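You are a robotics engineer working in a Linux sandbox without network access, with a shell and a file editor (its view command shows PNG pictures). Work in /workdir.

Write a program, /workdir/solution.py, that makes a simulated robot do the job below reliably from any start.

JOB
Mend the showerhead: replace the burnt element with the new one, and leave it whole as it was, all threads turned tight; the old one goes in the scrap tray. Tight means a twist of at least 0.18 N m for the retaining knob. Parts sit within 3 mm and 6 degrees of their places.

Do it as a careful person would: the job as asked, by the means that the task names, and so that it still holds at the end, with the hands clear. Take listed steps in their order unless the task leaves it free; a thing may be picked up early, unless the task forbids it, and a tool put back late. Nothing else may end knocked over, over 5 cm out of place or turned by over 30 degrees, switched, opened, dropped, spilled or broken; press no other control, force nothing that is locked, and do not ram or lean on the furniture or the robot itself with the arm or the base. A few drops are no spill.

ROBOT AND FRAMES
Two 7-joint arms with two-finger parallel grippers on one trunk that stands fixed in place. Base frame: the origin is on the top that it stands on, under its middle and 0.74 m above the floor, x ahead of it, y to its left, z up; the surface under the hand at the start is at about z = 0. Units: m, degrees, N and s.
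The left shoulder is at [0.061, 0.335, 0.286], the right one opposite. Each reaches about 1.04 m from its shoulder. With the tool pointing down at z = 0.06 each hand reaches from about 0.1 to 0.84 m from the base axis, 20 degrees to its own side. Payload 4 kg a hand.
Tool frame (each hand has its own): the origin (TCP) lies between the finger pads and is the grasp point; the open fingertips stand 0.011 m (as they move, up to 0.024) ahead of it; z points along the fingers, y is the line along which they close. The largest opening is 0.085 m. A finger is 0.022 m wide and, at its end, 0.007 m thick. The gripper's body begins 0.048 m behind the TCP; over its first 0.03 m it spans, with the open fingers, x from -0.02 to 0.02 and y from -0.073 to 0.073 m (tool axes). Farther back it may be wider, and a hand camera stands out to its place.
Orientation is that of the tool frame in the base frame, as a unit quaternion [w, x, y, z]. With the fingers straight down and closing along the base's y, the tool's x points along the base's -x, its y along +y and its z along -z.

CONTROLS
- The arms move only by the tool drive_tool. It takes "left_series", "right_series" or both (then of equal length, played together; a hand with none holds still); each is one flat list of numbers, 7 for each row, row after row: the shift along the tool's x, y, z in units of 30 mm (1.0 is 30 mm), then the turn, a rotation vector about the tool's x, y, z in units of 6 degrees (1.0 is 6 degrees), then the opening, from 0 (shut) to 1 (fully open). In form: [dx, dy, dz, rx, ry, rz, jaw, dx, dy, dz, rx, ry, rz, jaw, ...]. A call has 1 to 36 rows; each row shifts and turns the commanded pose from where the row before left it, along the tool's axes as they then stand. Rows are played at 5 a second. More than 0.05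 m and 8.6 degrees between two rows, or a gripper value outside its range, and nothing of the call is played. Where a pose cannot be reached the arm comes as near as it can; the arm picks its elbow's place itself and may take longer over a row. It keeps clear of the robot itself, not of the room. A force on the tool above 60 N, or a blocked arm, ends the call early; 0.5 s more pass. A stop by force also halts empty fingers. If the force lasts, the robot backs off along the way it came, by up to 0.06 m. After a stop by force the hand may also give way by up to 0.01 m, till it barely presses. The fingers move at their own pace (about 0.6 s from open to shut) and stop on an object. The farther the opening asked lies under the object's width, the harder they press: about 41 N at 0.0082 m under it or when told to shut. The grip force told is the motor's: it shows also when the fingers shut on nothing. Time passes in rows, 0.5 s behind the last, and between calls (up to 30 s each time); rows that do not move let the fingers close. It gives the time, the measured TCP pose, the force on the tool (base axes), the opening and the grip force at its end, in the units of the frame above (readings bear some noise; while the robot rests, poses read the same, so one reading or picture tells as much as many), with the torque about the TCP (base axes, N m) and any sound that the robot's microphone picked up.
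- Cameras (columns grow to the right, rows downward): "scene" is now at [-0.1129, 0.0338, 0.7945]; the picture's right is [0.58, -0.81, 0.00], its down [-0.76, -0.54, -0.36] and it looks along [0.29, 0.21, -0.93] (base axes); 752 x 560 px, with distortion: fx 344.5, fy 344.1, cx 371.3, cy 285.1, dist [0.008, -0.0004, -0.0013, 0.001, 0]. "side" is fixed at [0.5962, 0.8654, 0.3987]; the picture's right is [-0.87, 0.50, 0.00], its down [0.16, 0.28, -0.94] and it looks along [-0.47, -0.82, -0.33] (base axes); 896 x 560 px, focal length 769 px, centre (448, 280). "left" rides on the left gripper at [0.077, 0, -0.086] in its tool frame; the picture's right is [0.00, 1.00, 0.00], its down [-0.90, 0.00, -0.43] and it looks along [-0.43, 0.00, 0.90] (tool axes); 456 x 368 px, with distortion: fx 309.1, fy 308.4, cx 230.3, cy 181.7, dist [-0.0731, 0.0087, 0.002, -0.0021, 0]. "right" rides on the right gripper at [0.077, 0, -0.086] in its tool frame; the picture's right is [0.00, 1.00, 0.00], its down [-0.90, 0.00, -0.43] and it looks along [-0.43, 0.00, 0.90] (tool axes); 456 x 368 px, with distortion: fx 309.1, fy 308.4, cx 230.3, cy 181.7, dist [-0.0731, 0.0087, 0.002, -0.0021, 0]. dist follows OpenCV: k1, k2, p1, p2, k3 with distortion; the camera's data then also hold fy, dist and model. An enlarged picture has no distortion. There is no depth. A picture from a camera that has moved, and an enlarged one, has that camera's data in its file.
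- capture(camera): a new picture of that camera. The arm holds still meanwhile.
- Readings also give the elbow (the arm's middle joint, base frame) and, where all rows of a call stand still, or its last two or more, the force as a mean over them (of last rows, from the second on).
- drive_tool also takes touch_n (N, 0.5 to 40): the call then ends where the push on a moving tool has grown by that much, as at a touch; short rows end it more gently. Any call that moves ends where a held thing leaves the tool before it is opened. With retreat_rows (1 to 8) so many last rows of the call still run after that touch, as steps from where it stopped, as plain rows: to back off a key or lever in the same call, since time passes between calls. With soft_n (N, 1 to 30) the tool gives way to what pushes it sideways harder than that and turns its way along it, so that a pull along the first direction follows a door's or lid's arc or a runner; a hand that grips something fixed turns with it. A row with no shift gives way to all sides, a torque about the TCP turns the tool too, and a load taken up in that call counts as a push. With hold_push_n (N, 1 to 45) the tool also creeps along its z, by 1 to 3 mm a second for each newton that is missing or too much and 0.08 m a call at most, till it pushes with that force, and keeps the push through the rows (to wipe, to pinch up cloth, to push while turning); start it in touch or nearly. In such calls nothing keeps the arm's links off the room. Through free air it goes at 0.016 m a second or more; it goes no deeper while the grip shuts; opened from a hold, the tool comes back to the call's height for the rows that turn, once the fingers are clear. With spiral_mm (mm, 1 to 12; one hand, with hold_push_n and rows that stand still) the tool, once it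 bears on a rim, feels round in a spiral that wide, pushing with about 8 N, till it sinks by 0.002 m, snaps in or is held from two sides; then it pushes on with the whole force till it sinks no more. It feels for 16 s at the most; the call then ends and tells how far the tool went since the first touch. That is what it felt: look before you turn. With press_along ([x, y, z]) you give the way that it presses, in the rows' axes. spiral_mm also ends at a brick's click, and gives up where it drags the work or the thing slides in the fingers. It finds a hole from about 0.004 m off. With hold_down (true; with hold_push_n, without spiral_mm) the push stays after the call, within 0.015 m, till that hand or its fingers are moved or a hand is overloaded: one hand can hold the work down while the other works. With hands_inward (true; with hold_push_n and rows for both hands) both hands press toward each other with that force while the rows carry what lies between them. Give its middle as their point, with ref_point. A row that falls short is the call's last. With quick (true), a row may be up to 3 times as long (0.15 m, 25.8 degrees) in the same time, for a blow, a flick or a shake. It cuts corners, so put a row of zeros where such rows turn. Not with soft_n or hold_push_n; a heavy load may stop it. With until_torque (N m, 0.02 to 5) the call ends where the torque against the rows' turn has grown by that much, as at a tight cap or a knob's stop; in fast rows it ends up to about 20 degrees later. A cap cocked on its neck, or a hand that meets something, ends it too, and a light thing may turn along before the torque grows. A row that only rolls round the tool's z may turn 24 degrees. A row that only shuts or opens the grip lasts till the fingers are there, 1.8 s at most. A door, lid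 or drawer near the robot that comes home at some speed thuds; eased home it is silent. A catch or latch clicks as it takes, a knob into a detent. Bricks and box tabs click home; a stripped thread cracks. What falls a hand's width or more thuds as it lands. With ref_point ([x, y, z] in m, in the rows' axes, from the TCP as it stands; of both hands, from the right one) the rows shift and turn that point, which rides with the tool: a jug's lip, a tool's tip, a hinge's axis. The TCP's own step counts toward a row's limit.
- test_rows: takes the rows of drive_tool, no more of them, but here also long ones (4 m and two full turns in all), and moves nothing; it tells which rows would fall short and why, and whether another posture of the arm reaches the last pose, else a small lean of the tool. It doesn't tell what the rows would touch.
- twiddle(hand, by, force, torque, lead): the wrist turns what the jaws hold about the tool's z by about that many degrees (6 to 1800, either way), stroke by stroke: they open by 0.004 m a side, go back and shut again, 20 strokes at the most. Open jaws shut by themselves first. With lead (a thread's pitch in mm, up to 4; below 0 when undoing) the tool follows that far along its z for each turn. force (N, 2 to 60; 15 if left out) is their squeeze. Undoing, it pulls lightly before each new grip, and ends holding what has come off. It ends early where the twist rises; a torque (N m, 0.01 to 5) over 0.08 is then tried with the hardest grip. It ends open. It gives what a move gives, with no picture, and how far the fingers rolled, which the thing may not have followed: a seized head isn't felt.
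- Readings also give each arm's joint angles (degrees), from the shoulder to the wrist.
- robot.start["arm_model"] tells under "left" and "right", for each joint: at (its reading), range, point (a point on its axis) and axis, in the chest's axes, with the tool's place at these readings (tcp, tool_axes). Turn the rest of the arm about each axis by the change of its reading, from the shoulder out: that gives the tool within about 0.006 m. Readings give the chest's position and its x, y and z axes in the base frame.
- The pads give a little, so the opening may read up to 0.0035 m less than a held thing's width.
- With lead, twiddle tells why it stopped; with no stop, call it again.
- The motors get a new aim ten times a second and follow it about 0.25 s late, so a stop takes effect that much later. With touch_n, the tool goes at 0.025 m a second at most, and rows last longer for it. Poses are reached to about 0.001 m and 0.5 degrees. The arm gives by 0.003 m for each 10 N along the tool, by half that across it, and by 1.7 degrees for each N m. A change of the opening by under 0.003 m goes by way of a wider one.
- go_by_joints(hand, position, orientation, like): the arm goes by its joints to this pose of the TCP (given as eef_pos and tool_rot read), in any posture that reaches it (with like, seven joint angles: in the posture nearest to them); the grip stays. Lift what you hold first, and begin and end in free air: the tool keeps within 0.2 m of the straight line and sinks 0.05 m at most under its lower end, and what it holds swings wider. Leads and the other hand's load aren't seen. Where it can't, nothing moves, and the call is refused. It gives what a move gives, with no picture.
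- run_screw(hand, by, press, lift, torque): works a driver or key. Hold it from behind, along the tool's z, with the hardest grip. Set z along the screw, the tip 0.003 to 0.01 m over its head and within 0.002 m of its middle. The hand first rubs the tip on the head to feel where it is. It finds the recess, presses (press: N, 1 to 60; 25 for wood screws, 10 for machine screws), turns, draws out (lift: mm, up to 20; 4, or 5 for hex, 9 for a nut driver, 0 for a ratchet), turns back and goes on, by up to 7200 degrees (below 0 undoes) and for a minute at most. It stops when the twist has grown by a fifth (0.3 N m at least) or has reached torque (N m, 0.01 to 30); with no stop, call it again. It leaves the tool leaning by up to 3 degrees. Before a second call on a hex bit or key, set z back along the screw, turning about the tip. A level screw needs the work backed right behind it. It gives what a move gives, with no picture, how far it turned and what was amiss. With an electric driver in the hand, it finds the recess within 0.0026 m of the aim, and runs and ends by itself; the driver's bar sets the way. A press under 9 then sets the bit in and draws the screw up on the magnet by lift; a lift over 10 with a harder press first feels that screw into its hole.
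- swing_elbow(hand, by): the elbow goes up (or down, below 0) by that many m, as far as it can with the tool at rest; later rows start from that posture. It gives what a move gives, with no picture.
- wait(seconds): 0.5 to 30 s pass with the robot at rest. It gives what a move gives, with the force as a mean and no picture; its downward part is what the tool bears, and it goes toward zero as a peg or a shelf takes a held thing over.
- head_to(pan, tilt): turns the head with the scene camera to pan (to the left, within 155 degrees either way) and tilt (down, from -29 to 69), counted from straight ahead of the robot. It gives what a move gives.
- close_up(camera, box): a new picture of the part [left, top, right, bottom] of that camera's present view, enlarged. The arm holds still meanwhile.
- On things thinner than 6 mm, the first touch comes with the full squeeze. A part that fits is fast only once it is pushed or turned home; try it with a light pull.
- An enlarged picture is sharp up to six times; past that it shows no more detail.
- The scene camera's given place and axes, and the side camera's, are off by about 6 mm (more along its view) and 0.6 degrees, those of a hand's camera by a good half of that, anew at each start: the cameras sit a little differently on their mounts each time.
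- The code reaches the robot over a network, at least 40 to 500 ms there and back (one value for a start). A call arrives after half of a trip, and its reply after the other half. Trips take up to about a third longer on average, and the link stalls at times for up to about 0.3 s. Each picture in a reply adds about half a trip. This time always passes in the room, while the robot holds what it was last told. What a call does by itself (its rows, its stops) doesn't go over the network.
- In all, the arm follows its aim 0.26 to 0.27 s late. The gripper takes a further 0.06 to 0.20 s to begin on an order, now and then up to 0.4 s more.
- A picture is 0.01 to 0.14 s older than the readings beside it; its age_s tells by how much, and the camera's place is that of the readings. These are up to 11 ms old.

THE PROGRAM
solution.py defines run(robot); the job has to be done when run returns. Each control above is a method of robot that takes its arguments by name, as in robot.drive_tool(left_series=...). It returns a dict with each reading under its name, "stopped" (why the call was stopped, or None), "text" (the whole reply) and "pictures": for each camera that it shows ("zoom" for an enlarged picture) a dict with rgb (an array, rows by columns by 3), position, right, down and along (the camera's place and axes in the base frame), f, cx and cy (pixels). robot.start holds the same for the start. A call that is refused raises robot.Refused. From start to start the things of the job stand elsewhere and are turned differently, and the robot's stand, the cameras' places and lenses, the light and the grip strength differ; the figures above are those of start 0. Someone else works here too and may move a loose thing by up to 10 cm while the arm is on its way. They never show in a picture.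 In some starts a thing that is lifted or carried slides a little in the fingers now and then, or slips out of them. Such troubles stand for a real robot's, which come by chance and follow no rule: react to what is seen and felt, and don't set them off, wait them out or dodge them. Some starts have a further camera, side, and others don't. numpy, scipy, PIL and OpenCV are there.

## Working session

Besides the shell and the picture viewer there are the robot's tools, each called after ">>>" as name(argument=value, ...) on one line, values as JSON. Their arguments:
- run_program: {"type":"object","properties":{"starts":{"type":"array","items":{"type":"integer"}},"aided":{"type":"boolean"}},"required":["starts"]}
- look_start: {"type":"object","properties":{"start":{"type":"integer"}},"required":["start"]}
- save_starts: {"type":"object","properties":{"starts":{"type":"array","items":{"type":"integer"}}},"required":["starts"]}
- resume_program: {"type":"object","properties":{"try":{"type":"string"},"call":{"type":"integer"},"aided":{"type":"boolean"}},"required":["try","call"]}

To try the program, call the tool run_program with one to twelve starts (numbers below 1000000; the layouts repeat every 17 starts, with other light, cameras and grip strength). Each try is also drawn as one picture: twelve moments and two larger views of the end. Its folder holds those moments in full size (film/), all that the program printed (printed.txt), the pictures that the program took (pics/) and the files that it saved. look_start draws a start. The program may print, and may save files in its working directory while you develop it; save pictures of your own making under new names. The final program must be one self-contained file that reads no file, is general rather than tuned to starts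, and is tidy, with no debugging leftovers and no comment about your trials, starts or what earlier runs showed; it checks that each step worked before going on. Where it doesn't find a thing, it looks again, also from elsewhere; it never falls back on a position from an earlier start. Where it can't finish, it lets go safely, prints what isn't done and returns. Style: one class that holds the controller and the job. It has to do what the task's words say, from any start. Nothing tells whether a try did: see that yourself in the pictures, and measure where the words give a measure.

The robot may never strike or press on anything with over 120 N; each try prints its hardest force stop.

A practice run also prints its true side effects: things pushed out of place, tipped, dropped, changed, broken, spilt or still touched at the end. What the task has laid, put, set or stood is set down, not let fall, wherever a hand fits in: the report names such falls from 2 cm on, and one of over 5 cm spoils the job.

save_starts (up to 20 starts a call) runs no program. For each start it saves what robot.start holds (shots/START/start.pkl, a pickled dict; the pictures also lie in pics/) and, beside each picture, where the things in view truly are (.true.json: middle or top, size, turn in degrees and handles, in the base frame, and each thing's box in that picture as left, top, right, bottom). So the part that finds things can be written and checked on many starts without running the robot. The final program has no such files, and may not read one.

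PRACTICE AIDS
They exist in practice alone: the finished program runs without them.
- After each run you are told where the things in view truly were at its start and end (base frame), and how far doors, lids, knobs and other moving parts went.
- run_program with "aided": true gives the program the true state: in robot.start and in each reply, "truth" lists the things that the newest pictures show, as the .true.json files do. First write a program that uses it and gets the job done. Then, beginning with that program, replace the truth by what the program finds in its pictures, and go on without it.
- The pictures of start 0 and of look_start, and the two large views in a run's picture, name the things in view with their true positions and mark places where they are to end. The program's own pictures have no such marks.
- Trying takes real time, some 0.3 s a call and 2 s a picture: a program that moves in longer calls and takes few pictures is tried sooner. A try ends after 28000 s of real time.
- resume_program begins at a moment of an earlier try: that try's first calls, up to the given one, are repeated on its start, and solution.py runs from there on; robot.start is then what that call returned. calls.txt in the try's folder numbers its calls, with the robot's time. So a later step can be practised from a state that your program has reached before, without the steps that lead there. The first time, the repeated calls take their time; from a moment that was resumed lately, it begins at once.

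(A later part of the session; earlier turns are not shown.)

```bash
cd /workdir && cat src/c_plan.py src/d_see.py
```

```text
    # ------------------------------------------------------------------ planning

    def other_arm(self, hand):
        return self.balls(OTHER[hand], self.joints(OTHER[hand]))

    def travel_height(self, hand):
        held = self.held[hand]
        return TRAVEL_HEIGHT + (PARTS[held.name].grip + 0.005 if held else TIP_AHEAD)

    def is_clear(self, hand, postures, other, room=None):
        covers = [self.balls(hand, posture) for posture in postures]
        return (all(self.robot_gap(balls, other) > 0.003 for balls in covers)
                and (room is None or all(self.room_gap(room, balls[11:-1]) > 0.003 for balls in covers)))

    def route(self, hand, goal, onward):
        """The poses of a way up, over the table and down to the goal from which the hand can go onward; else None."""
        start, base, top = self.aim[hand], self.arms[hand].base, self.travel_height(hand)
        room, other = self.room(), self.other_arm(hand)
        above_start, above_goal = self.raised(start, max(start[2], top)), self.raised(goal, max(goal[2], top))
        if np.linalg.norm(goal[:2] - start[:2]) < 0.02 and np.abs(goal[3:] - start[3:]).max() < 1.0:
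            above_start, above_goal = (self.raised(pose, max(start[2], goal[2])) for pose in (start, goal))
            room = None
        middle = (above_start + above_goal) / 2.0
        wide = np.r_[base + 0.38 * self.heading(self.bearing(middle[:2] - base)), middle[2:]]
        for detour in ([], [wide], [middle + [0.08, 0.0, 0.04, 0.0, 0.0]]):
            corners = [above_start, *detour, above_goal]
            rise, sink = self.line(start, above_start), self.line(above_goal, goal)
            level = sum((self.line(a, b) for a, b in zip(corners, corners[1:])), [])
            if level:
                rise, level = rise + rise[-1:], level + (level[-1:] if sink else [])
            poses = rise + level + sink
            postures = self.trace(hand, self.joints(hand), poses + self.line(goal, onward))
            if postures == [] or (
                    postures and abs(self.elbow_offset(hand, postures[-1])) < 0.17 and self.is_clear(hand, postures, other)
                    and self.is_clear(hand, postures[len(rise):len(rise) + len(level)], other, room)):
                return poses
        return None

    def travel_by_joints(self, hand, goal, onward, elbows):
        """Go to the goal from high above, with the elbow at the first of the given offsets that suits."""
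        top = self.travel_height(hand) + 0.06
        above_goal, other = self.raised(goal, max(goal[2], top)), self.other_arm(hand)
        down = self.line(above_goal, goal)
        for elbow_out in elbows:
            joints = self.posture(hand, above_goal, elbow_out)
            postures = None if joints is None else self.trace(hand, joints, [above_goal] + down + self.line(goal, onward))
            if postures and self.is_clear(hand, postures, other):
                self.move_to_height(hand, max(self.aim[hand][2], top))
                if self.go_by_joints(hand, above_goal, joints):
                    self.drive(hand, down + [goal])
                    return True
        return False

    def try_travel(self, hand, goal, onward):
        """Go to the goal, in a posture from which the hand can go on to the pose onward. Tell if there was a way."""
        poses = self.route(hand, goal, onward)
        if poses is None:
            return self.travel_by_joints(hand, goal, onward, ELBOW_CHOICES)
        self.drive(hand, poses + poses[-1:])
        return True

    def travel(self, hand, goal, onward=None):
        if not self.try_travel(hand, goal, goal if onward is None else onward):
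            raise RuntimeError(f"the {hand} hand has no free way to {np.round(goal[:2], 2)}")

    def go_to_rest(self, hand):
        rest = self.rest_pose(hand)
        if np.linalg.norm(self.aim[hand] - rest) > 0.01 and not self.travel_by_joints(hand, rest, rest, [0.0]):
            self.travel(hand, rest)

    def best_pose(self, hand, choices, room):
        """Of pairs of a cost and a pose, the cheapest that the hand can get down to, with room to spare; else None."""
        other = self.balls(OTHER[hand], self.posture(OTHER[hand], self.rest_pose(OTHER[hand])))
        fixed = np.vstack([other, POST_BALLS, self.balls(hand, self.joints(hand))[:5]])
        ranked = []
        for cost, pose in choices:
            axes = self.tool_axes(pose)
            balls = np.c_[pose[:3] + HAND_BALLS[:, :3] @ axes.T, HAND_BALLS[:, 3]]
            reach = np.linalg.norm(pose[:3] - 0.3095 * axes[:, 2] - self.arms[hand].points[1])
            gap = min(self.room_gap(room, balls), self.gap(balls, fixed) - 0.006)
            if 0.255 < reach < 0.72 and gap > 0.0 and (balls[2:, 2] - balls[2:, 3]).min() > 0.004:
                ranked.append((cost + 60.0 * max(0.025 - gap, 0.0), len(ranked), pose))
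        for cost, _, pose in sorted(ranked)[:15]:
            high = self.raised(pose, max(pose[2], TRAVEL_HEIGHT + 0.07))
            for elbow_out in ELBOW_CHOICES:
                joints = self.posture(hand, high, elbow_out)
                postures = None if joints is None else self.trace(hand, joints, [high] + self.line(high, pose))
                if postures and self.is_clear(hand, postures, other):
                    return cost, pose
        return None

    def pose_choices(self, hand, place, height, like=None, tilts=(0.0,)):
        """Poses over a place with their costs: best is a relaxed wrist, or a yaw like the given one."""
        middle = self.facing_out(hand, place)
        like = middle + 20.0 * SIDE[hand] if like is None else like
        return [(abs(yaw - like) / 90.0 + abs(tilt) / 15.0, np.array([*place[:2], height, yaw, tilt]))
                for yaw in like + 15.0 * np.arange(-24, 25) if abs(yaw - middle) < 168.0 for tilt in tilts]

    def over_rod(self, hand, like=None):
        """The pose in which a hand hovers over the rod and can go on down to the element; else None."""
        lowest = PARTS["burnt element"].seat + PARTS["burnt element"].grip
        found = self.best_pose(hand, self.pose_choices(hand, self.rod, lowest, like), self.room(["showerhead"]))
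        return None if found is None else self.raised(found[1], HOVER_HEIGHT)

    def pipe_pose(self, lean, back=0.0):
        pose = np.array([*(self.rod + PIPE_GRIP[0] * self.heading(self.pipe)), PIPE_GRIP[1], self.pipe + 180.0, -lean])
        pose[:3] -= back * self.tool_axes(pose)[:, 2]
        return pose

    def roll_sweep(self, hand, joints, pose, room, other):
        """For each yaw that the worker can take over the rod: its balls as it hovers, at the knob and at the element."""
        heights = [HOVER_HEIGHT] + [PARTS[name].seat + PARTS[name].grip for name in ("knob", "burnt element")]
        middle = self.facing_out(hand, pose)
        sweep = {}
        for way in (1, -1):
            turned = joints
            for steps in itertools.count(0 if way > 0 else 1):
                yaw = pose[3] + way * steps * ROLL_STEP
                postures = self.trace(hand, turned, [np.array([*self.rod, z, yaw, 0.0]) for z in heights])
                if postures is None or abs(yaw - middle) > 190.0:
                    break
                turned = postures[0]
                covers = [self.balls(hand, posture) for posture in postures]
                if self.robot_gap(covers[0], other) < 0.003:
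                    break
                sweep[way * steps] = (yaw, covers, [self.room_gap(room, balls[17:-1]) for balls in covers])
        return [sweep[key] for key in sorted(sweep)]

    def plan_hold(self, worker, joints, pose):
        """How the other hand best holds the pipe while the worker, hovering in this posture, works at the rod."""
        holder = OTHER[worker]
        room = self.room(["showerhead"])
        resting = self.posture(holder, self.rest_pose(holder))
        sweep = self.roll_sweep(worker, joints, pose, room, self.balls(holder, resting))
        if not sweep:
            return None
        yaws = np.array([yaw for yaw, _, _ in sweep])
        plans = []
        for elbow_out, lean in itertools.product((0.0, 0.10, 0.17, 0.22, 0.26), (36.0, 30.0, 25.0)):
            near = self.pipe_pose(lean, PIPE_APPROACH)
            high = self.raised(near, TRAVEL_HEIGHT + TIP_AHEAD + 0.06)
            entry = self.posture(holder, high, elbow_out)
            inward = None if entry is None else self.trace(
                holder, entry, self.line(high, near) + self.line(near, self.pipe_pose(lean)))
            if inward is None:
                continue
            way_in = [self.balls(holder, posture) for posture in [*np.linspace(resting, entry, 8), *inward]]
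            if min(self.robot_gap(balls, POST_BALLS) for balls in way_in) < 0.003:
                continue
            table_gap = min(self.room_gap(room, balls[11:-1]) for balls in way_in)
            holding, way_in = way_in[-1], np.vstack(way_in)
            gaps = np.array([[min(self.robot_gap(balls, other), free + 0.01)
                              for balls, other, free in zip(covers, (way_in, holding, holding), frees)]
                             for _, covers, frees in sweep])
            runs, count = ndimage.label(gaps[:, 1] > 0.008)
            for run in range(1, count + 1):
                inside = np.flatnonzero(runs == run)
                waiting = np.minimum(gaps[inside].min(axis=1), 0.03) - 2e-5 * np.abs(yaws[inside] - pose[3])
                wait = inside[np.argmax(waiting)]
                while len(inside) > 21 or (len(inside) > 13 and gaps[inside[[0, -1]], 1].min() < 0.016):
                    ends = inside[[0, -1]]
                    worth = np.minimum(gaps[ends, 1], 0.04) - 1e-5 * np.abs(yaws[ends] - yaws[wait]) + (ends == wait)
                    inside = inside[1:] if worth[0] < worth[1] else inside[:-1]
                stroke = yaws[inside[-1]] - yaws[inside[0]]
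                if stroke >= 60.0 and waiting.max() > 0.004 and table_gap > -0.012:
                    score = (min(stroke, 200.0) / 100.0 + 40.0 * waiting.max() + 60.0 * min(table_gap, 0.012)
                             + 20.0 * min(gaps[inside, 1].min(), 0.025) - 1.5 * elbow_out)
                    plans.append(SimpleNamespace(score=score, holder=holder, elbow_out=elbow_out, lean=lean,
                                                 wait_yaw=yaws[wait], stroke=(yaws[inside[0]], yaws[inside[-1]])))
        return max(plans, key=lambda plan: plan.score, default=None)

    # ------------------------------------------------------------------ pictures

    def read_lens(self, hand):
        """Where a hand's camera sits in the tool frame, and the size of its pictures."""
        picture = self.robot.start["pictures"][hand]
        tcp, tool = self.measured(hand)
        return SimpleNamespace(
            origin=tool.T @ (np.array(picture["position"]) - tcp), focal=picture["f"],
            axes=tool.T @ np.c_[picture["right"], picture["down"], picture["along"]],
            centre=np.array([picture["cx"], picture["cy"]]), size=np.array(picture["rgb"].shape[1::-1], float))

    def make_view(self, hand, picture):
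        """A picture without distortion, with the place that its camera has after calibration."""
        focal = np.array([picture["f"], picture.get("fy", picture["f"])], float)
        centre = np.array([picture["cx"], picture["cy"]], float)
        rgb = np.ascontiguousarray(picture["rgb"]).astype(np.float32)
        if picture.get("dist") is not None:
            matrix = np.array([[focal[0], 0, centre[0]], [0, focal[1], centre[1]], [0, 0, 1]])
            maps = cv2.initUndistortRectifyMap(matrix, np.array(picture["dist"], float), None, matrix,
                                               rgb.shape[1::-1], cv2.CV_32FC1)
            rgb = cv2.remap(rgb, *maps, cv2.INTER_LINEAR, borderMode=cv2.BORDER_REPLICATE)
        log = np.log(cv2.GaussianBlur(rgb, (0, 0), 0.7) + 12.0)
        across, along = cv2.Sobel(log, -1, 1, 0) / 8.0, cv2.Sobel(log, -1, 0, 1) / 8.0
        tensor = np.dstack([(across ** 2 - along ** 2).sum(2), (2 * across * along).sum(2),
                            (across ** 2 + along ** 2).sum(2)])
        tensor = cv2.GaussianBlur(tensor, (0, 0), 1.0)
        view = SimpleNamespace(
            hand=hand, rgb=rgb, log=log, focal=focal, centre=centre, edges=tensor[..., :2] / (tensor[..., 2:] + 6e-4),
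            given=(np.array(picture["position"], float), np.c_[picture["right"], picture["down"], picture["along"]]),
            tool=self.measured(hand), width=self.state[hand + "_width"])
        self.remount(view, self.mount.get(hand, np.zeros(6)))
        return view

    def remount(self, view, mount):
        origin, axes = view.given
        view.origin, view.axes = origin + axes @ mount[:3], axes @ self.turn(mount[3:])

    def capture(self, hand):
        return self.make_view(hand, self.call("capture", camera=hand)["pictures"][hand])

    def close_up(self, hand, point, radius):
        """An enlarged picture of what lies within radius of a point, as far as the camera sees it."""
        lens = self.lenses[hand]
        tcp, tool = self.measured(hand)
        local = lens.axes.T @ (tool.T @ (point - tcp) - lens.origin)
        half = lens.size * np.clip(lens.focal * radius / local[2] / lens.size[1], 0.12, 0.5)
        middle = np.clip(lens.centre + lens.focal * local[:2] / local[2], half, lens.size - half)
        box = [int(round(value)) for value in (*(middle - half), *(middle + half))]
        return self.make_view(hand, self.call("close_up", camera=hand, box=box)["pictures"]["zoom"])

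    @staticmethod
    def project(view, points):
        local = (points - view.origin) @ view.axes
        return view.centre + view.focal * local[..., :2] / np.maximum(local[..., 2:], 1e-3)

    @staticmethod
    def on_plane(view, pixels, point, normal=UP):
        rays = np.c_[(pixels - view.centre) / view.focal, np.ones(len(pixels))] @ view.axes.T
        return view.origin + rays * (((point - view.origin) @ normal) / (rays @ normal))[:, None]

    @staticmethod
    def sample(image, pixels):
        """The image at the pixels (any leading axes), zero outside it."""
        flat = pixels.reshape(-1, 2).astype(np.float32)
        grid = np.resize(flat, (len(flat) // 1024 + 1, 1024, 2))
        values = cv2.remap(image, grid, None, cv2.INTER_LINEAR, borderValue=0)
        return values.reshape(-1, *image.shape[2:])[:len(flat)].reshape(*pixels.shape[:-1], *image.shape[2:])

    @staticmethod
    def in_picture(view, pixels):
        return np.all((pixels > 2.0) & (pixels < np.array(view.rgb.shape[1::-1]) - 3.0), axis=-1)

    # -------------------------------------------------------- outlines of things

    @staticmethod
    def across(axis):
        first = np.cross(axis, [0.0, 1.0, 0.0] if abs(axis[1]) < 0.9 else [1.0, 0.0, 0.0])
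        first /= np.linalg.norm(first)
        return first, np.cross(axis, first)

    @staticmethod
    def solids(name, foot, axis=UP):
        """The cylinders (foot, axis, length, radius) of a thing, which hide what lies behind them."""
        return [(foot + low * axis, axis, high - low, min(r_low, r_high))
                for low, r_low, high, r_high in SHAPES[name].sections]

    @staticmethod
    def fingers(view):
        tcp, tool = view.tool
        return [(tcp + tool @ [x, side * (view.width / 2 + y), z], tool[:, 2], TIP_AHEAD - z - short, radius)
                for side in (1, -1)
                for x, y, z, short, radius in ((0.0065, 0.004, -0.02, 0.0, 0.006), (-0.0065, 0.004, -0.02, 0.0, 0.006),
                                               (0.0, 0.005, -0.02, 0.0, 0.006), (0.0, 0.016, -0.07, 0.02, 0.016))]

    def visible(self, view, points, solids):
        shown = self.in_picture(view, self.project(view, points))
        rays = view.origin - points
        for foot, axis, length, radius in solids:
            height, rise = (points - foot) @ axis, rays @ axis + 1e-9
            offset, drift = points - foot - np.outer(height, axis), rays - np.outer(rise, axis)
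            a, b = (drift ** 2).sum(1) + 1e-12, (offset * drift).sum(1)
            root = np.sqrt(np.maximum(b ** 2 - a * ((offset ** 2).sum(1) - (radius - 0.0004) ** 2), 0.0))
            ends = np.sort([(0.0004 - height) / rise, (length - 0.0004 - height) / rise], axis=0)
            enter = np.maximum(np.maximum((-b - root) / a, ends[0]), 0.0)
            shown &= enter >= np.minimum((-b + root) / a, ends[1])
        return shown

    def outline(self, view, name, foot, axis, hiders=(), sides=True):
        """Points on the edges of a thing that the camera sees, and the ways that the edges run there."""
        first, second = self.across(axis)
        points, ways = [], []
        for height, radius in SHAPES[name].rings:
            angles = np.linspace(0.0, 2.0 * np.pi, int(14 + 900 * radius), endpoint=False)[:, None]
            points.append(foot + height * axis + radius * (np.cos(angles) * first + np.sin(angles) * second))
            ways.append(np.cos(angles) * second - np.sin(angles) * first)
        eye = view.origin - foot
        distance = np.hypot(eye @ first, eye @ second)
        for low, r_low, high, r_high in SHAPES[name].sections if sides else []:
            if high - low > 0.014 and distance > 1.3 * r_low:
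                shares = np.linspace(0.15, 0.85, int((high - low) / 0.005))[:, None]
                for side in (1, -1):
                    angle = np.arctan2(eye @ second, eye @ first) + side * np.arccos(r_low / distance)
                    out = np.cos(angle) * first + np.sin(angle) * second
                    way = (high - low) * axis + (r_high - r_low) * out
                    points.append(foot + low * axis + r_low * out + shares * way)
                    ways.append(np.tile(way / np.linalg.norm(way), (len(shares), 1)))
        points, ways = np.vstack(points), np.vstack(ways)
        shown = self.visible(view, points, [*self.solids(name, foot, axis), *self.fingers(view), *hiders])
        return points[shown], ways[shown]

    def edge_normals(self, view, points, ways):
        pixels = self.project(view, points)
        tangent = self.project(view, points + 1e-4 * ways) - pixels
        tangent /= np.linalg.norm(tangent, axis=-1, keepdims=True) + 1e-12
        return pixels, tangent[..., ::-1] * [1.0, -1.0]

    def edge_support(self, view, points, ways):
        """For each point, how well an edge of the picture runs along its way: 1 at best, 0 by chance."""
        pixels, normals = self.edge_normals(view, points, ways)
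        doubled = np.stack([normals[..., 0] ** 2 - normals[..., 1] ** 2, 2.0 * normals.prod(-1)], axis=-1)
        return (self.sample(view.edges, pixels) * doubled).sum(-1)

    def edge_matches(self, view, points, ways, reach):
        """For outline points, the pixels of the nearest clear edge within reach (m), across the outline."""
        pixels, normals = self.edge_normals(view, points, ways)
        reach = max(reach * view.focal[0] / np.linalg.norm(points.mean(0) - view.origin), 1.6)
        steps = np.arange(-np.ceil(reach) - 1.0, np.ceil(reach) + 1.1, 0.5)
        profile = self.sample(view.rgb, pixels[:, None] + steps[:, None] * normals[:, None])
        slope = ndimage.gaussian_filter1d(profile, 1.5, axis=1, order=1, mode="nearest")
        slope = np.linalg.norm(slope, axis=2) / (profile.mean((1, 2))[:, None] + 12.0)
        peak = (slope[:, 1:-1] >= slope[:, :-2]) & (slope[:, 1:-1] > slope[:, 2:])
        liking = peak * np.sqrt(slope[:, 1:-1]) * np.exp(-0.5 * (steps[1:-1] / reach) ** 2)
        best, rows = liking.argmax(1) + 1, np.arange(len(points))
        before, here, after = (slope[rows, best + k] for k in (-1, 0, 1))
        offset = steps[best] + 0.25 * (after - before) / np.maximum(2.0 * here - before - after, 1e-6)
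        found = (liking.max(1) > 0.0) & (here > 0.008)
        weights = np.minimum(here / 0.04, 1.0)
        return points[found], normals[found], (pixels + offset[:, None] * normals)[found], weights[found]

    def dot_matches(self, view, name, foot, axis, hiders, reach):
        """The same for the spray holes of the rose, each against the ring that it belongs to."""
        height, radii = SHAPES[name].dots
        middle = foot + height * axis
        size = 0.0012 * view.focal[0] / np.linalg.norm(middle - view.origin)
        grey = view.rgb.mean(2)
        near, far = (cv2.GaussianBlur(grey, (0, 0), k * size) for k in (0.7, 2.0))
        dark = (far - near) / (far + 12.0)
        peaks = (dark == ndimage.maximum_filter(dark, int(4 * size) | 1)) & (dark > 0.05)
        v, u = np.array(np.nonzero(peaks[1:-1, 1:-1])) + 1
        pixels = np.c_[u, v].astype(float)
        for k, (before, after) in enumerate(((dark[v, u - 1], dark[v, u + 1]), (dark[v - 1, u], dark[v + 1, u]))):
            pixels[:, k] += 0.5 * (after - before) / np.maximum(2.0 * dark[v, u] - before - after, 1e-6)
        out = self.on_plane(view, pixels, middle, axis) - middle
        distance = np.linalg.norm(out, axis=1, keepdims=True)
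        ring = radii[np.abs(distance - radii).argmin(1)][:, None]
        points = middle + out * ring / distance
        keep = (np.abs(distance - ring)[:, 0] < reach + 0.0004) & self.visible(
            view, points, [*self.solids(name, foot, axis), *self.fingers(view), *hiders])
        normals = self.edge_normals(view, points, np.cross(axis, out / distance))[1]
        return points[keep], normals[keep], pixels[keep], np.full(keep.sum(), 3.0)

    def matches(self, view, name, foot, axis, hiders, reach):
        points, ways = self.outline(view, name, foot, axis, hiders)
        if len(points) < 12:
            return None
        found = [self.edge_matches(view, points, ways, reach)]
        if hasattr(SHAPES[name], "dots"):
            found.append(self.dot_matches(view, name, foot, axis, hiders, reach))
        return [np.concatenate(column) for column in zip(*found)]

    def fit(self, view, name, foot, axis, freedom, hiders=()):
        """Move a thing's outline onto the picture's edges.

        The rows of freedom are the shifts and turns about the foot (six numbers) that are to be expected.
        Gives the foot, the axis, the share of the outline that was met and the number of its points in view.
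        """
        freedom = np.array(freedom, float)
        total = np.zeros(len(freedom))
        for reach in (0.002, 0.0015, 0.001, 0.0006, 0.0005):
            found = self.matches(view, name, foot, axis, hiders, reach)
            if found is None or len(found[0]) < 10:
                return SimpleNamespace(foot=foot, axis=axis, score=0.0, points=0)
            points, normals, targets, weights = found
            pixels = self.project(view, points)
            error = ((targets - pixels) * normals).sum(1)
            jacobian = np.array([((self.project(view, points + 0.01 * (row[:3] + np.cross(row[3:], points - foot)))
                                   - pixels) * normals).sum(1) / 0.01 for row in freedom]).T
            spread = max(0.35 * reach * view.focal[0] / np.linalg.norm(foot - view.origin), 0.5)
            step = np.zeros(len(freedom))
            for _ in range(5):
                trust = weights / (1.0 + ((error - jacobian @ step) / spread) ** 2) ** 2
                step = np.linalg.solve(jacobian.T @ (jacobian * trust[:, None]) + np.eye(len(step)),
                                       jacobian.T @ (trust * error) - total)
            total += step
            foot, axis = foot + step @ freedom[:, :3], self.turn(step @ freedom[:, 3:]) @ axis
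        points, ways = self.outline(view, name, foot, axis, hiders)
        score = self.edge_support(view, points, ways).mean() if len(points) else 0.0
        return SimpleNamespace(foot=foot, axis=axis, score=score, points=len(points))

    def search(self, view, name, foot, axis, shifts, hiders=()):
        """The shift of a thing at which its outline agrees best with the picture, and that agreement."""
        points, ways = self.outline(view, name, foot, axis, hiders)
        if len(points) < 12:
            return shifts[0], 0.0
        scores = self.edge_support(view, points + shifts[:, None], ways).mean(1)
        return shifts[scores.argmax()], scores.max()

    @staticmethod
    def grid(reach, step, first=(1.0, 0.0, 0.0), second=(0.0, 1.0, 0.0)):
        marks = np.arange(-reach, reach + step / 2, step)
        return np.array([a * np.array(first) + b * np.array(second) for a in marks for b in marks])

    def fit_standing(self, view, name, foot, reach, hiders, rises):
        """Find an upright thing within reach of a place, or of those that lie this much higher on the line of sight."""
        sight = foot + SHAPES[name].face[0] * UP - view.origin
        shifts = self.grid(reach, max(1.6 * np.linalg.norm(sight) / view.focal[0], reach / 30.0))
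        freedom = np.eye(3, 6) * [[0.01], [0.01], [0.003 if len(rises) > 1 else 0.0003]]
        starts = [foot + rise * sight / sight[2] for rise in rises]
        return max((self.fit(view, name, start + self.search(view, name, start, UP, shifts, hiders)[0], UP, freedom, hiders)
                    for start in starts), key=self.merit)

    @staticmethod
    def merit(found):
        return found.score * found.points / (found.points + 20.0)
```

```bash
cd /workdir && cat src/e_find.py src/f_look.py
```

```text
    # ------------------------------------------------------------ finding things

    @staticmethod
    def chroma(view):
        """The logs of red and of blue over green, and that of green."""
        return np.dstack([view.log[..., ::2] - view.log[..., 1:2], view.log[..., 1]])

    def learn_table_colour(self, hand, views):
        """The table's colour in this hand's camera: the most common one on the plane of the table."""
        points = self.grid(0.4, 0.01)
        points = points[points[:, 0] > 0.0]
        samples = np.vstack([
            self.sample(self.chroma(view), self.project(view, points[self.visible(view, points, self.fingers(view))]))
            for view in views])
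        counts, reds, blues = np.histogram2d(*samples.T[:2], bins=np.arange(-1.0, 1.0, 0.03))
        red, blue = np.unravel_index(ndimage.gaussian_filter(counts, 1.0).argmax(), counts.shape)
        near = np.linalg.norm(samples[:, :2] - [reds[red], blues[blue]] - 0.015, axis=1) < 0.1
        self.table_colour[hand] = np.median(samples[near], axis=0)

    def coloured(self, view, colour):
        """A picture that is 1 where the view has this colour."""
        *middle, tolerance, darkest, lightest = COLOURS[colour]
        shades = self.chroma(view) - self.table_colour[view.hand]
        return ((np.linalg.norm(shades[..., :2] - middle, axis=2) < tolerance)
                & (shades[..., 2] > darkest) & (shades[..., 2] < lightest)).astype(np.float32)

    def seat(self, name, rod=None):
        """Where the foot of the body or of a part is when it sits on the showerhead."""
        return np.r_[(self.rod if rod is None else rod)[:2], 0.0 if name == "body" else PARTS[name].seat]

    def held_pose(self, hand):
        """The foot and the axis of what a hand holds."""
        tcp, tool = self.measured(hand)
        return tcp + tool @ self.held[hand].foot, tool @ self.held[hand].axis

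    def hiders(self, hand, name, foot):
        """The solids that may hide a thing at this place from a hand's camera."""
        held = self.held[hand]
        solids = self.solids(held.name, *self.held_pose(hand)) if held else []
        solids += [(np.r_[arm.base, 0.0], UP, 0.3, 0.046) for arm in self.arms.values()]
        rod = foot if name in ("body", "pipe", *self.stack) else self.rod
        for other in ("body", *self.stack) if rod is not None else ():
            solids += self.solids(other, self.seat(other, rod)) if other != name else []
        return solids

    def face_points(self, name):
        height, inner, outer = SHAPES[name].face
        return np.array([[*(self.heading(30.0 * k) * (outer if k % 2 else inner)), height] for k in range(12)])

    def has_colour(self, view, name, foot):
        points = foot + self.face_points(name)
        points = points[self.visible(view, points, [*self.fingers(view), *self.hiders(view.hand, name, foot)])]
        colour = self.sample(self.coloured(view, SHAPES[name].colour), self.project(view, points))
        return len(points) >= 3 and colour.mean() > 0.45

    def confirm(self, view, name, foot, reach, rises=None):
        """The fit of an upright thing that is expected within reach of a place, if it is there; else None."""
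        rises = rises or ([0.0] if view.hand in self.mount else CAMERA_DOUBT)
        found = self.fit_standing(view, name, foot, reach, self.hiders(view.hand, name, foot), rises)
        good = found.score > GOOD_FIT and found.points >= 25 and self.has_colour(view, name, found.foot)
        return found if good else None

    def foot_on_rod(self, view, name):
        """Where the foot of a part on the rod is, at its seat or above it; None if it is not there."""
        foot, hiders = self.seat(name), self.hiders(view.hand, name, self.rod)
        shift, _ = self.search(view, name, foot, UP, np.arange(-0.003, 0.016, 0.0005)[:, None] * UP, hiders)
        found = self.fit(view, name, foot + shift, UP, np.eye(3, 6) * [[0.0005], [0.0005], [0.005]], hiders)
        return found.foot if found.score > GOOD_FIT and self.has_colour(view, name, found.foot) else None

    def find(self, view, name, height):
        """The best fit of an upright thing with its foot at this height, anywhere in the picture; else None."""
        shape, (rows, columns) = SHAPES[name], view.rgb.shape[:2]
        pixels = np.mgrid[0:columns:2, 0:rows:2].reshape(2, -1).T
        feet = self.on_plane(view, pixels, (height + shape.face[0]) * UP) - shape.face[0] * UP
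        possible = (np.abs(feet[:, 0] - 0.25) < 0.3) & (np.abs(feet[:, 1]) < 0.62)
        taken = [(place, PARTS[other].radius) for other, place in self.loose.items() if other != name]
        if self.rod is not None and name not in ("body", *self.stack):
            taken.append((self.rod, 0.055))
        for place, radius in taken:
            possible &= np.linalg.norm(feet[:, :2] - place[:2], axis=1) > radius
        feet = feet[possible]
        colour = self.sample(self.coloured(view, shape.colour), self.project(view, feet[:, None] + self.face_points(name)))
        feet = feet[colour.mean(1) > 0.5]
        if len(feet) == 0:
            return None
        circle = np.array([[*self.heading(angle), 0.0] for angle in np.arange(0.0, 360.0, 18.0)])
        rings = [z * UP + radius * circle for z, radius in shape.rings if z > shape.face[0] - 0.006]
        ways = np.tile(np.cross(UP, circle), (len(rings), 1))
        scores = self.edge_support(view, feet[:, None] + np.vstack(rings), ways).mean(1)
        fits = []
        while scores.max() > 0.15 and len(fits) < 4:
            foot = feet[scores.argmax()]
            scores[np.linalg.norm(feet - foot, axis=1) < 0.012] = 0.0
            fits.append(self.confirm(view, name, foot, 0.004, CAMERA_DOUBT[1:4]))
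        return max(filter(None, fits), key=self.merit, default=None)

    def fit_pipe(self, view, rod):
        """The direction in which the pipe leaves the showerhead, and the merit of that fit."""
        foot, hiders = np.r_[rod[:2], PIPE_HEIGHT], self.hiders(view.hand, "pipe", rod)
        pale, blocking = self.coloured(view, "pale"), [*hiders, *self.fingers(view)]

        def stripe(angle):
            along, aside = np.r_[self.heading(angle), 0.0], np.r_[self.heading(angle + 90.0), 0.0]
            points = foot + np.linspace(0.07, 0.115, 8)[:, None, None] * along + np.outer([-0.02, -0.008, 0.008, 0.02], aside)
            shown = self.visible(view, points.reshape(-1, 3), blocking).reshape(-1, 4)
            return (self.sample(pale, self.project(view, points)) * shown * [-1, 1, 1, -1]).sum()

        def support(angle):
            return self.edge_support(view, *self.outline(view, "pipe", foot, np.r_[self.heading(angle), 0.0], hiders)).sum()

        rough = max(range(-180, 180, 3), key=stripe)
        if stripe(rough) < 3.0:
            return rough, 0.0
        angle = max(rough + np.arange(-5.0, 5.1, 0.7), key=support)
        freedom = [[0, 0, 0, 0, 0, 0.05], [0.001, 0, 0, 0, 0, 0], [0, 0.001, 0, 0, 0, 0]]
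        found = self.fit(view, "pipe", foot, np.r_[self.heading(angle), 0.0], freedom, hiders)
        return self.bearing(found.foot[:2] + 0.1 * found.axis[:2] - rod[:2]), self.merit(found)

    def find_tray(self, view, colour):
        """The cells of the map that a tray of this colour covers, as far as the picture shows it; else None."""
        points = np.dstack([self.map_points(), np.full(MAP_SHAPE, TRAY_HEIGHT / 2.0)])
        cells = self.sample(self.coloured(view, colour), self.project(view, points)) > 0.5
        labels, count = ndimage.label(ndimage.binary_opening(cells, iterations=2))
        if count == 0:
            return None
        hull = cv2.convexHull(np.argwhere(labels == np.bincount(labels[labels > 0]).argmax())[:, ::-1].astype(np.int32))
        short, long = sorted(MAP_CELL * np.array(cv2.minAreaRect(hull)[1]))
        return cv2.fillConvexPoly(np.zeros(MAP_SHAPE, np.uint8), hull, 1) > 0 if 0.06 < short and long < 0.19 else None

    # -------------------------------------------------------- filling in the map

    def unhidden(self, view):
        """A picture that is 0 where the hand and the things with known places cover the table."""
        solids = self.fingers(view) + self.hiders(view.hand, None, None)
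        if self.rod is not None:
            solids += self.solids("pipe", np.r_[self.rod, PIPE_HEIGHT], np.r_[self.heading(self.pipe), 0.0])
        for name, place in self.loose.items():
            solids += self.solids(name, place)
        mask = np.ones(view.rgb.shape[:2], np.float32)
        angles = np.linspace(0.0, 2.0 * np.pi, 16, endpoint=False)[:, None]
        for foot, axis, length, radius in solids:
            first, second = self.across(axis)
            ring = foot + (radius + 0.01) * (np.cos(angles) * first + np.sin(angles) * second)
            pixels = self.project(view, np.vstack([ring - 0.005 * axis, ring + (length + 0.01) * axis]))
            cv2.fillConvexPoly(mask, cv2.convexHull(np.clip(pixels, -1e4, 1e4).astype(np.int32)), 0.0)
        return mask

    def add_to_map(self, view):
        """Where a picture shows the bare table, nothing stands anywhere along the line of sight."""
        shown, table = self.unhidden(view), self.coloured(view, "table")
        bare = cv2.erode(table, np.ones((5, 5))) * shown
        for level, height in enumerate(OPEN_LEVELS):
            pixels = self.project(view, np.dstack([self.map_points(), np.full(MAP_SHAPE, height)]))
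            self.open_at[level] |= self.sample(bare, pixels) > 0.5
            if level == 0:
                self.covered |= self.sample(cv2.erode(1.0 - table, np.ones((3, 3))) * shown, pixels) > 0.5
        for colour in ("red", "yellow"):
            cells = self.find_tray(view, colour)
            if cells is not None:
                self.in_tray |= cells
        self.open_at[0] &= ~self.in_tray
        self.update_ground()

    def update_ground(self):
        """Heights from the lines of sight. What ends the bare table ahead, like the leaflet, rises from its edge."""
        carved = np.where(self.open_at.any(0), OPEN_LEVELS[self.open_at.argmax(0)], CLUTTER_HEIGHT) * self.covered
        ahead = self.map_points()[..., 0]
        edge = np.maximum((ahead * ndimage.binary_opening(self.open_at[0], np.ones((1, 7)))).max(0), LEAFLET_FROM)
        self.ground = np.maximum(carved, np.minimum(LEAFLET_SLOPE * (ahead - edge), LEAFLET_HEIGHT))
        near_tray = ndimage.binary_dilation(self.in_tray, iterations=3)
        self.ground[near_tray] = np.minimum(self.ground[near_tray], TRAY_HEIGHT)
        self.ground[self.in_tray] = TRAY_HEIGHT

    # --------------------------------------------------------------- calibration

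    def fit_mount(self, hand, views, name, foot):
        """The correction of a camera's place with which its pictures of one thing agree; None if they don't."""
        mount, doubt = np.zeros(6), np.array([0.0035, 0.0035, 0.006] + [0.006] * 3 + [0.02] * 2)

        def errors(unknowns):
            changes, columns = unknowns * doubt, [unknowns * 0.3]
            for view, scale, points, normals, targets, weights in sights:
                self.remount(view, changes[:6])
                misses = ((self.project(view, foot + np.r_[changes[6:], 0.0] + points) - targets) * normals).sum(1)
                columns.append(np.arcsinh(misses * scale / 0.0002) * np.sqrt(8.0 * weights / weights.sum()))
            return np.concatenate(columns)

        for reach, rises in ((0.018, CAMERA_DOUBT), (0.003, [0.0])):
            fits = [(view, self.confirm(view, name, foot, reach, rises)) for view in views]
            fits = [(view, found) for view, found in fits if found and found.score > SURE_FIT - 0.05]
            if len(fits) < 3:
                return None
            sights = []
            for view, found in fits:
                points, *rest = self.matches(view, name, found.foot, UP, self.hiders(hand, name, found.foot), 0.0006)
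                sights.append((view, np.linalg.norm(found.foot - view.origin) / view.focal[0], points - found.foot, *rest))
            changes = optimize.least_squares(errors, np.r_[mount, 0.0, 0.0] / doubt).x * doubt
            mount, foot = changes[:6], foot + np.r_[changes[6:], 0.0]
            for view in views:
                self.remount(view, mount)
        return mount if max(np.linalg.norm(found.foot - foot) for _, found in fits) < 0.0015 else None

    def fit_held(self, hand):
        """See how the part sits between the fingers. Tell whether it was seen."""
        held = self.held[hand]
        part, (foot, axis), (tcp, tool) = PARTS[held.name], self.held_pose(hand), self.measured(hand)
        view = self.close_up(hand, foot + part.height / 2.0 * axis, part.radius + 0.022)
        shifts = self.grid(0.016, 0.001, tool[:, 0], tool[:, 2])
        sliding = np.c_[(tool * [0.005, 0.0005, 0.005]).T, np.zeros((3, 3))]
        tipping = np.vstack([sliding, np.r_[np.zeros(3), 0.03 * tool[:, 1]]])
        fits = []
        for lean in (0.0, -3.0, 3.0, -7.0, 7.0, -12.0, 12.0, -18.0, 18.0):
            leaning = self.turn(np.radians(lean) * tool[:, 1]) @ axis
            lowered = foot + part.height * (axis - leaning)
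            shift, _ = self.search(view, held.name, lowered, leaning, shifts)
            found = self.fit(view, held.name, lowered + shift, leaning, tipping if lean else sliding)
            fits.append((found.score - (TILT_DOUBT + 0.003 * abs(lean) if lean else 0.0), found))
        found = max(fits, key=lambda fit: fit[0])[1]
        if found.score > GOOD_FIT:
            held.foot, held.axis = tool.T @ (found.foot - tcp), tool.T @ found.axis
        return found.score > GOOD_FIT

    # ------------------------------------------------------------------- looking

    def look_around(self, hand, poses):
        """Pictures from a hand's place of rest and from those of the poses that it can reach."""
        self.go_to_rest(OTHER[hand])
        self.go_to_rest(hand)
        yield self.capture(hand)
        for x, y, z, turn, tilt in poses:
            pose = np.array([x, y * SIDE[hand], z, 180.0 + turn * SIDE[hand], tilt])
            way = self.route(hand, pose, pose)
            if way is not None:
                self.drive(hand, way + [pose])
                yield self.capture(hand)

    def look_again(self, hand):
        """Pictures from where the hand is, from higher up, and then from all over the table."""
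        yield self.capture(hand)
        start = self.aim[hand]
        for aside in (0.0, 0.08, -0.08):
            pose = self.raised(start + np.r_[aside * self.heading(start[3] + 90.0), 0.0, 0.0, -start[4]], 0.33)
            way = self.route(hand, pose, pose)
            if way is not None:
                self.drive(hand, way + [pose])
                yield self.capture(hand)
        for poses in SURVEYS:
            for looker in (hand, OTHER[hand]):
                yield from self.look_around(looker, poses)

    def find_showerhead(self, view):
        """The merit of the fit, the place of the rod and the direction of the pipe; else None."""
        name = self.top_shape()
        if "knob" in self.stack:
            knob = self.find(view, "knob", PARTS["knob"].seat)
            found = knob and self.confirm(view, name, self.seat(name, knob.foot), 0.012)
        else:
            found = self.find(view, name, self.seat(name)[2])
        if not found or found.score < SURE_FIT:
            return None
        pipe, merit = self.fit_pipe(view, found.foot)
        return (self.merit(found) + merit, found.foot[:2], pipe) if merit > 0.1 else None

    def find_loose(self, view, name):
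        """The fit of a part that stands on the table or in a tray; else None."""
        found = self.find(view, name, TRAY_FLOOR / 2.0)
        if not found or found.score < SURE_FIT:
            return None
        found.foot[2] = TRAY_FLOOR / 2.0
        return found

    def find_scrap_tray(self, view):
        cells = self.find_tray(view, "red")
        return cells if cells is not None and self.depth(cells).max() > 0.042 else None

    def shows_scrap(self, view):
        """Whether something as dark and as large as the burnt element is in the scrap tray."""
        points = np.c_[self.map_points()[self.tray], np.full(self.tray.sum(), TRAY_HEIGHT)]
        points = points[self.visible(view, points, self.fingers(view))]
        return np.sum(self.sample(self.coloured(view, "dark"), self.project(view, points)) > 0.5) > 15

    def survey(self):
        """Find the showerhead, the new element and the scrap tray, and map the table."""
        for hand in HANDS:
            self.move_to_height(hand, max(self.aim[hand][2], 0.36))
        for hand in sorted(HANDS, key=lambda hand: -SIDE[hand] * self.aim[hand][1]):
            self.go_to_rest(hand)
        views = []
        for poses in SURVEYS:
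            for hand in HANDS:
                views += self.look_around(hand, poses)
                self.learn_table_colour(hand, [view for view in views if view.hand == hand])
            heads = list(filter(None, map(self.find_showerhead, views)))
            if heads:
                _, self.rod, self.pipe = max(heads, key=lambda head: head[0])
            elements = list(filter(None, (self.find_loose(view, "new element") for view in views)))
            trays = [cells for cells in map(self.find_scrap_tray, views) if cells is not None]
            if heads and elements and trays:
                self.loose["new element"] = max(elements, key=self.merit).foot
                self.tray = max(trays, key=np.sum)
                for view in views:
                    self.add_to_map(view)
                return
        things = (("the showerhead", heads), ("the new element", elements), ("the scrap tray", trays))
        raise RuntimeError(" and ".join(name for name, found in things if not found) + " could not be found")

    def search_for(self, hand, name, finder):
        """What the finder makes of the first picture that shows the thing."""
        for view in self.look_again(hand):
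            found = finder(view)
            if found is not None:
                return found
        raise RuntimeError(f"the {name} could not be found")

    def calibrate(self, hand, name, foot):
        """Look at a thing from two heights and several sides, to learn where the camera sits on the hand."""
        start, views = self.aim[hand], []
        middle, radius = foot + SHAPES[name].face[0] * UP, max(radius for _, radius in SHAPES[name].rings) + 0.018
        for rise, turn in ((0.06, 0.0), (0.0, 0.0), (0.0, 64.0), (0.0, -64.0)):
            for share in (1.0, 0.5):
                pose = start + share * np.array([0.0, 0.0, rise, turn, 0.0])
                way = self.route(hand, pose, pose)
                if way is not None:
                    self.drive(hand, way + [pose])
                    views.append(self.close_up(hand, middle, radius))
                    break
        self.travel(hand, start)
        mount = self.fit_mount(hand, views, name, foot)
        if mount is None:
            raise RuntimeError(f"the pictures of the {hand} camera do not agree")
        self.mount[hand] = mount

    def top_shape(self):
        return "rose" if "rose" in self.stack else "body"

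    def measure_rod(self, radius=0.07):
        """Measure the rod's place from where the worker is. Give the picture, or None if the rod is not there."""
        name = self.top_shape()
        view = self.close_up(self.worker, np.r_[self.rod, SHAPES[name].face[0] + self.seat(name)[2]], radius)
        found = self.confirm(view, name, self.seat(name), 0.016)
        if found:
            self.rod = found.foot[:2]
        return view if found else None

    def follow_showerhead(self):
        _, self.rod, self.pipe = self.search_for(self.worker, "showerhead", self.find_showerhead)

    def hover_pose(self):
        """The pose in which the worker hovers over the rod."""
        pose = self.over_rod(self.worker, self.rod_yaw)
        if pose is None:
            raise RuntimeError(f"the {self.worker} hand can not get at the showerhead")
        self.rod_yaw = pose[3]
        return self.raised(pose, self.hover_height(self.worker))

    def hover_height(self, hand):
        return max(HOVER_HEIGHT, self.travel_height(hand))

    def view_showerhead(self):
        """Bring the worker over the showerhead and measure it. A wide load stays aside, out of the camera's way."""
        hand = self.worker
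        radius = PARTS[self.held[hand].name].radius if self.held[hand] else 0.0
        for _ in range(3):
            self.go_to_rest(OTHER[hand])
            hover = self.hover_pose()
            aside = hover + np.r_[(radius + 0.015) * self.heading(hover[3]), 0.0, 0.0, 0.0]
            if radius < 0.03 or not self.try_travel(hand, aside, hover):
                self.travel(hand, hover, self.raised(hover, PARTS["new element"].seat + PARTS["new element"].grip))
            if self.measure_rod():
                if hand not in self.mount:
                    self.calibrate(hand, self.top_shape(), self.seat(self.top_shape()))
                    continue
                return
            self.follow_showerhead()
        raise RuntimeError("the showerhead could not be measured")

    def view_pipe(self):
        """Measure the showerhead with its pipe from above, and end over the rod with the elbow up."""
        hand = self.worker
        for _ in range(3):
            self.go_to_rest(OTHER[hand])
            hover = self.hover_pose()
            high = self.raised(hover + np.r_[0.04 * self.heading(self.pipe), 0.0, 0.0, 0.0], 0.27)
            if not self.travel_by_joints(hand, high, hover, ELBOW_CHOICES):
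                self.travel(hand, high, hover)
            view = self.measure_rod(radius=0.13)
            pipe, merit = self.fit_pipe(view, self.rod) if view else (None, 0.0)
            if merit > 0.1:
                self.pipe = pipe
                return self.view_showerhead()
            self.follow_showerhead()
        raise RuntimeError("the showerhead's pipe could not be measured")

    def is_bare(self, hand, place, radius):
        """Look at the table round a place, and enter in the map what stands there."""
        view = self.capture(hand)
        points = np.dstack([self.map_points(), np.zeros(MAP_SHAPE)])
        strange = cv2.erode(1.0 - self.coloured(view, "nearly table"), np.ones((5, 5))) * self.unhidden(view)
        taken = self.sample(strange, self.project(view, points)) > 0.5
        taken &= np.linalg.norm(points[..., :2] - place[:2], axis=-1) < radius + 0.03
        self.open_at &= ~taken
        self.covered |= taken
        self.update_ground()
        return np.sum(taken & (np.linalg.norm(points[..., :2] - place[:2], axis=-1) < radius)) < 3
```

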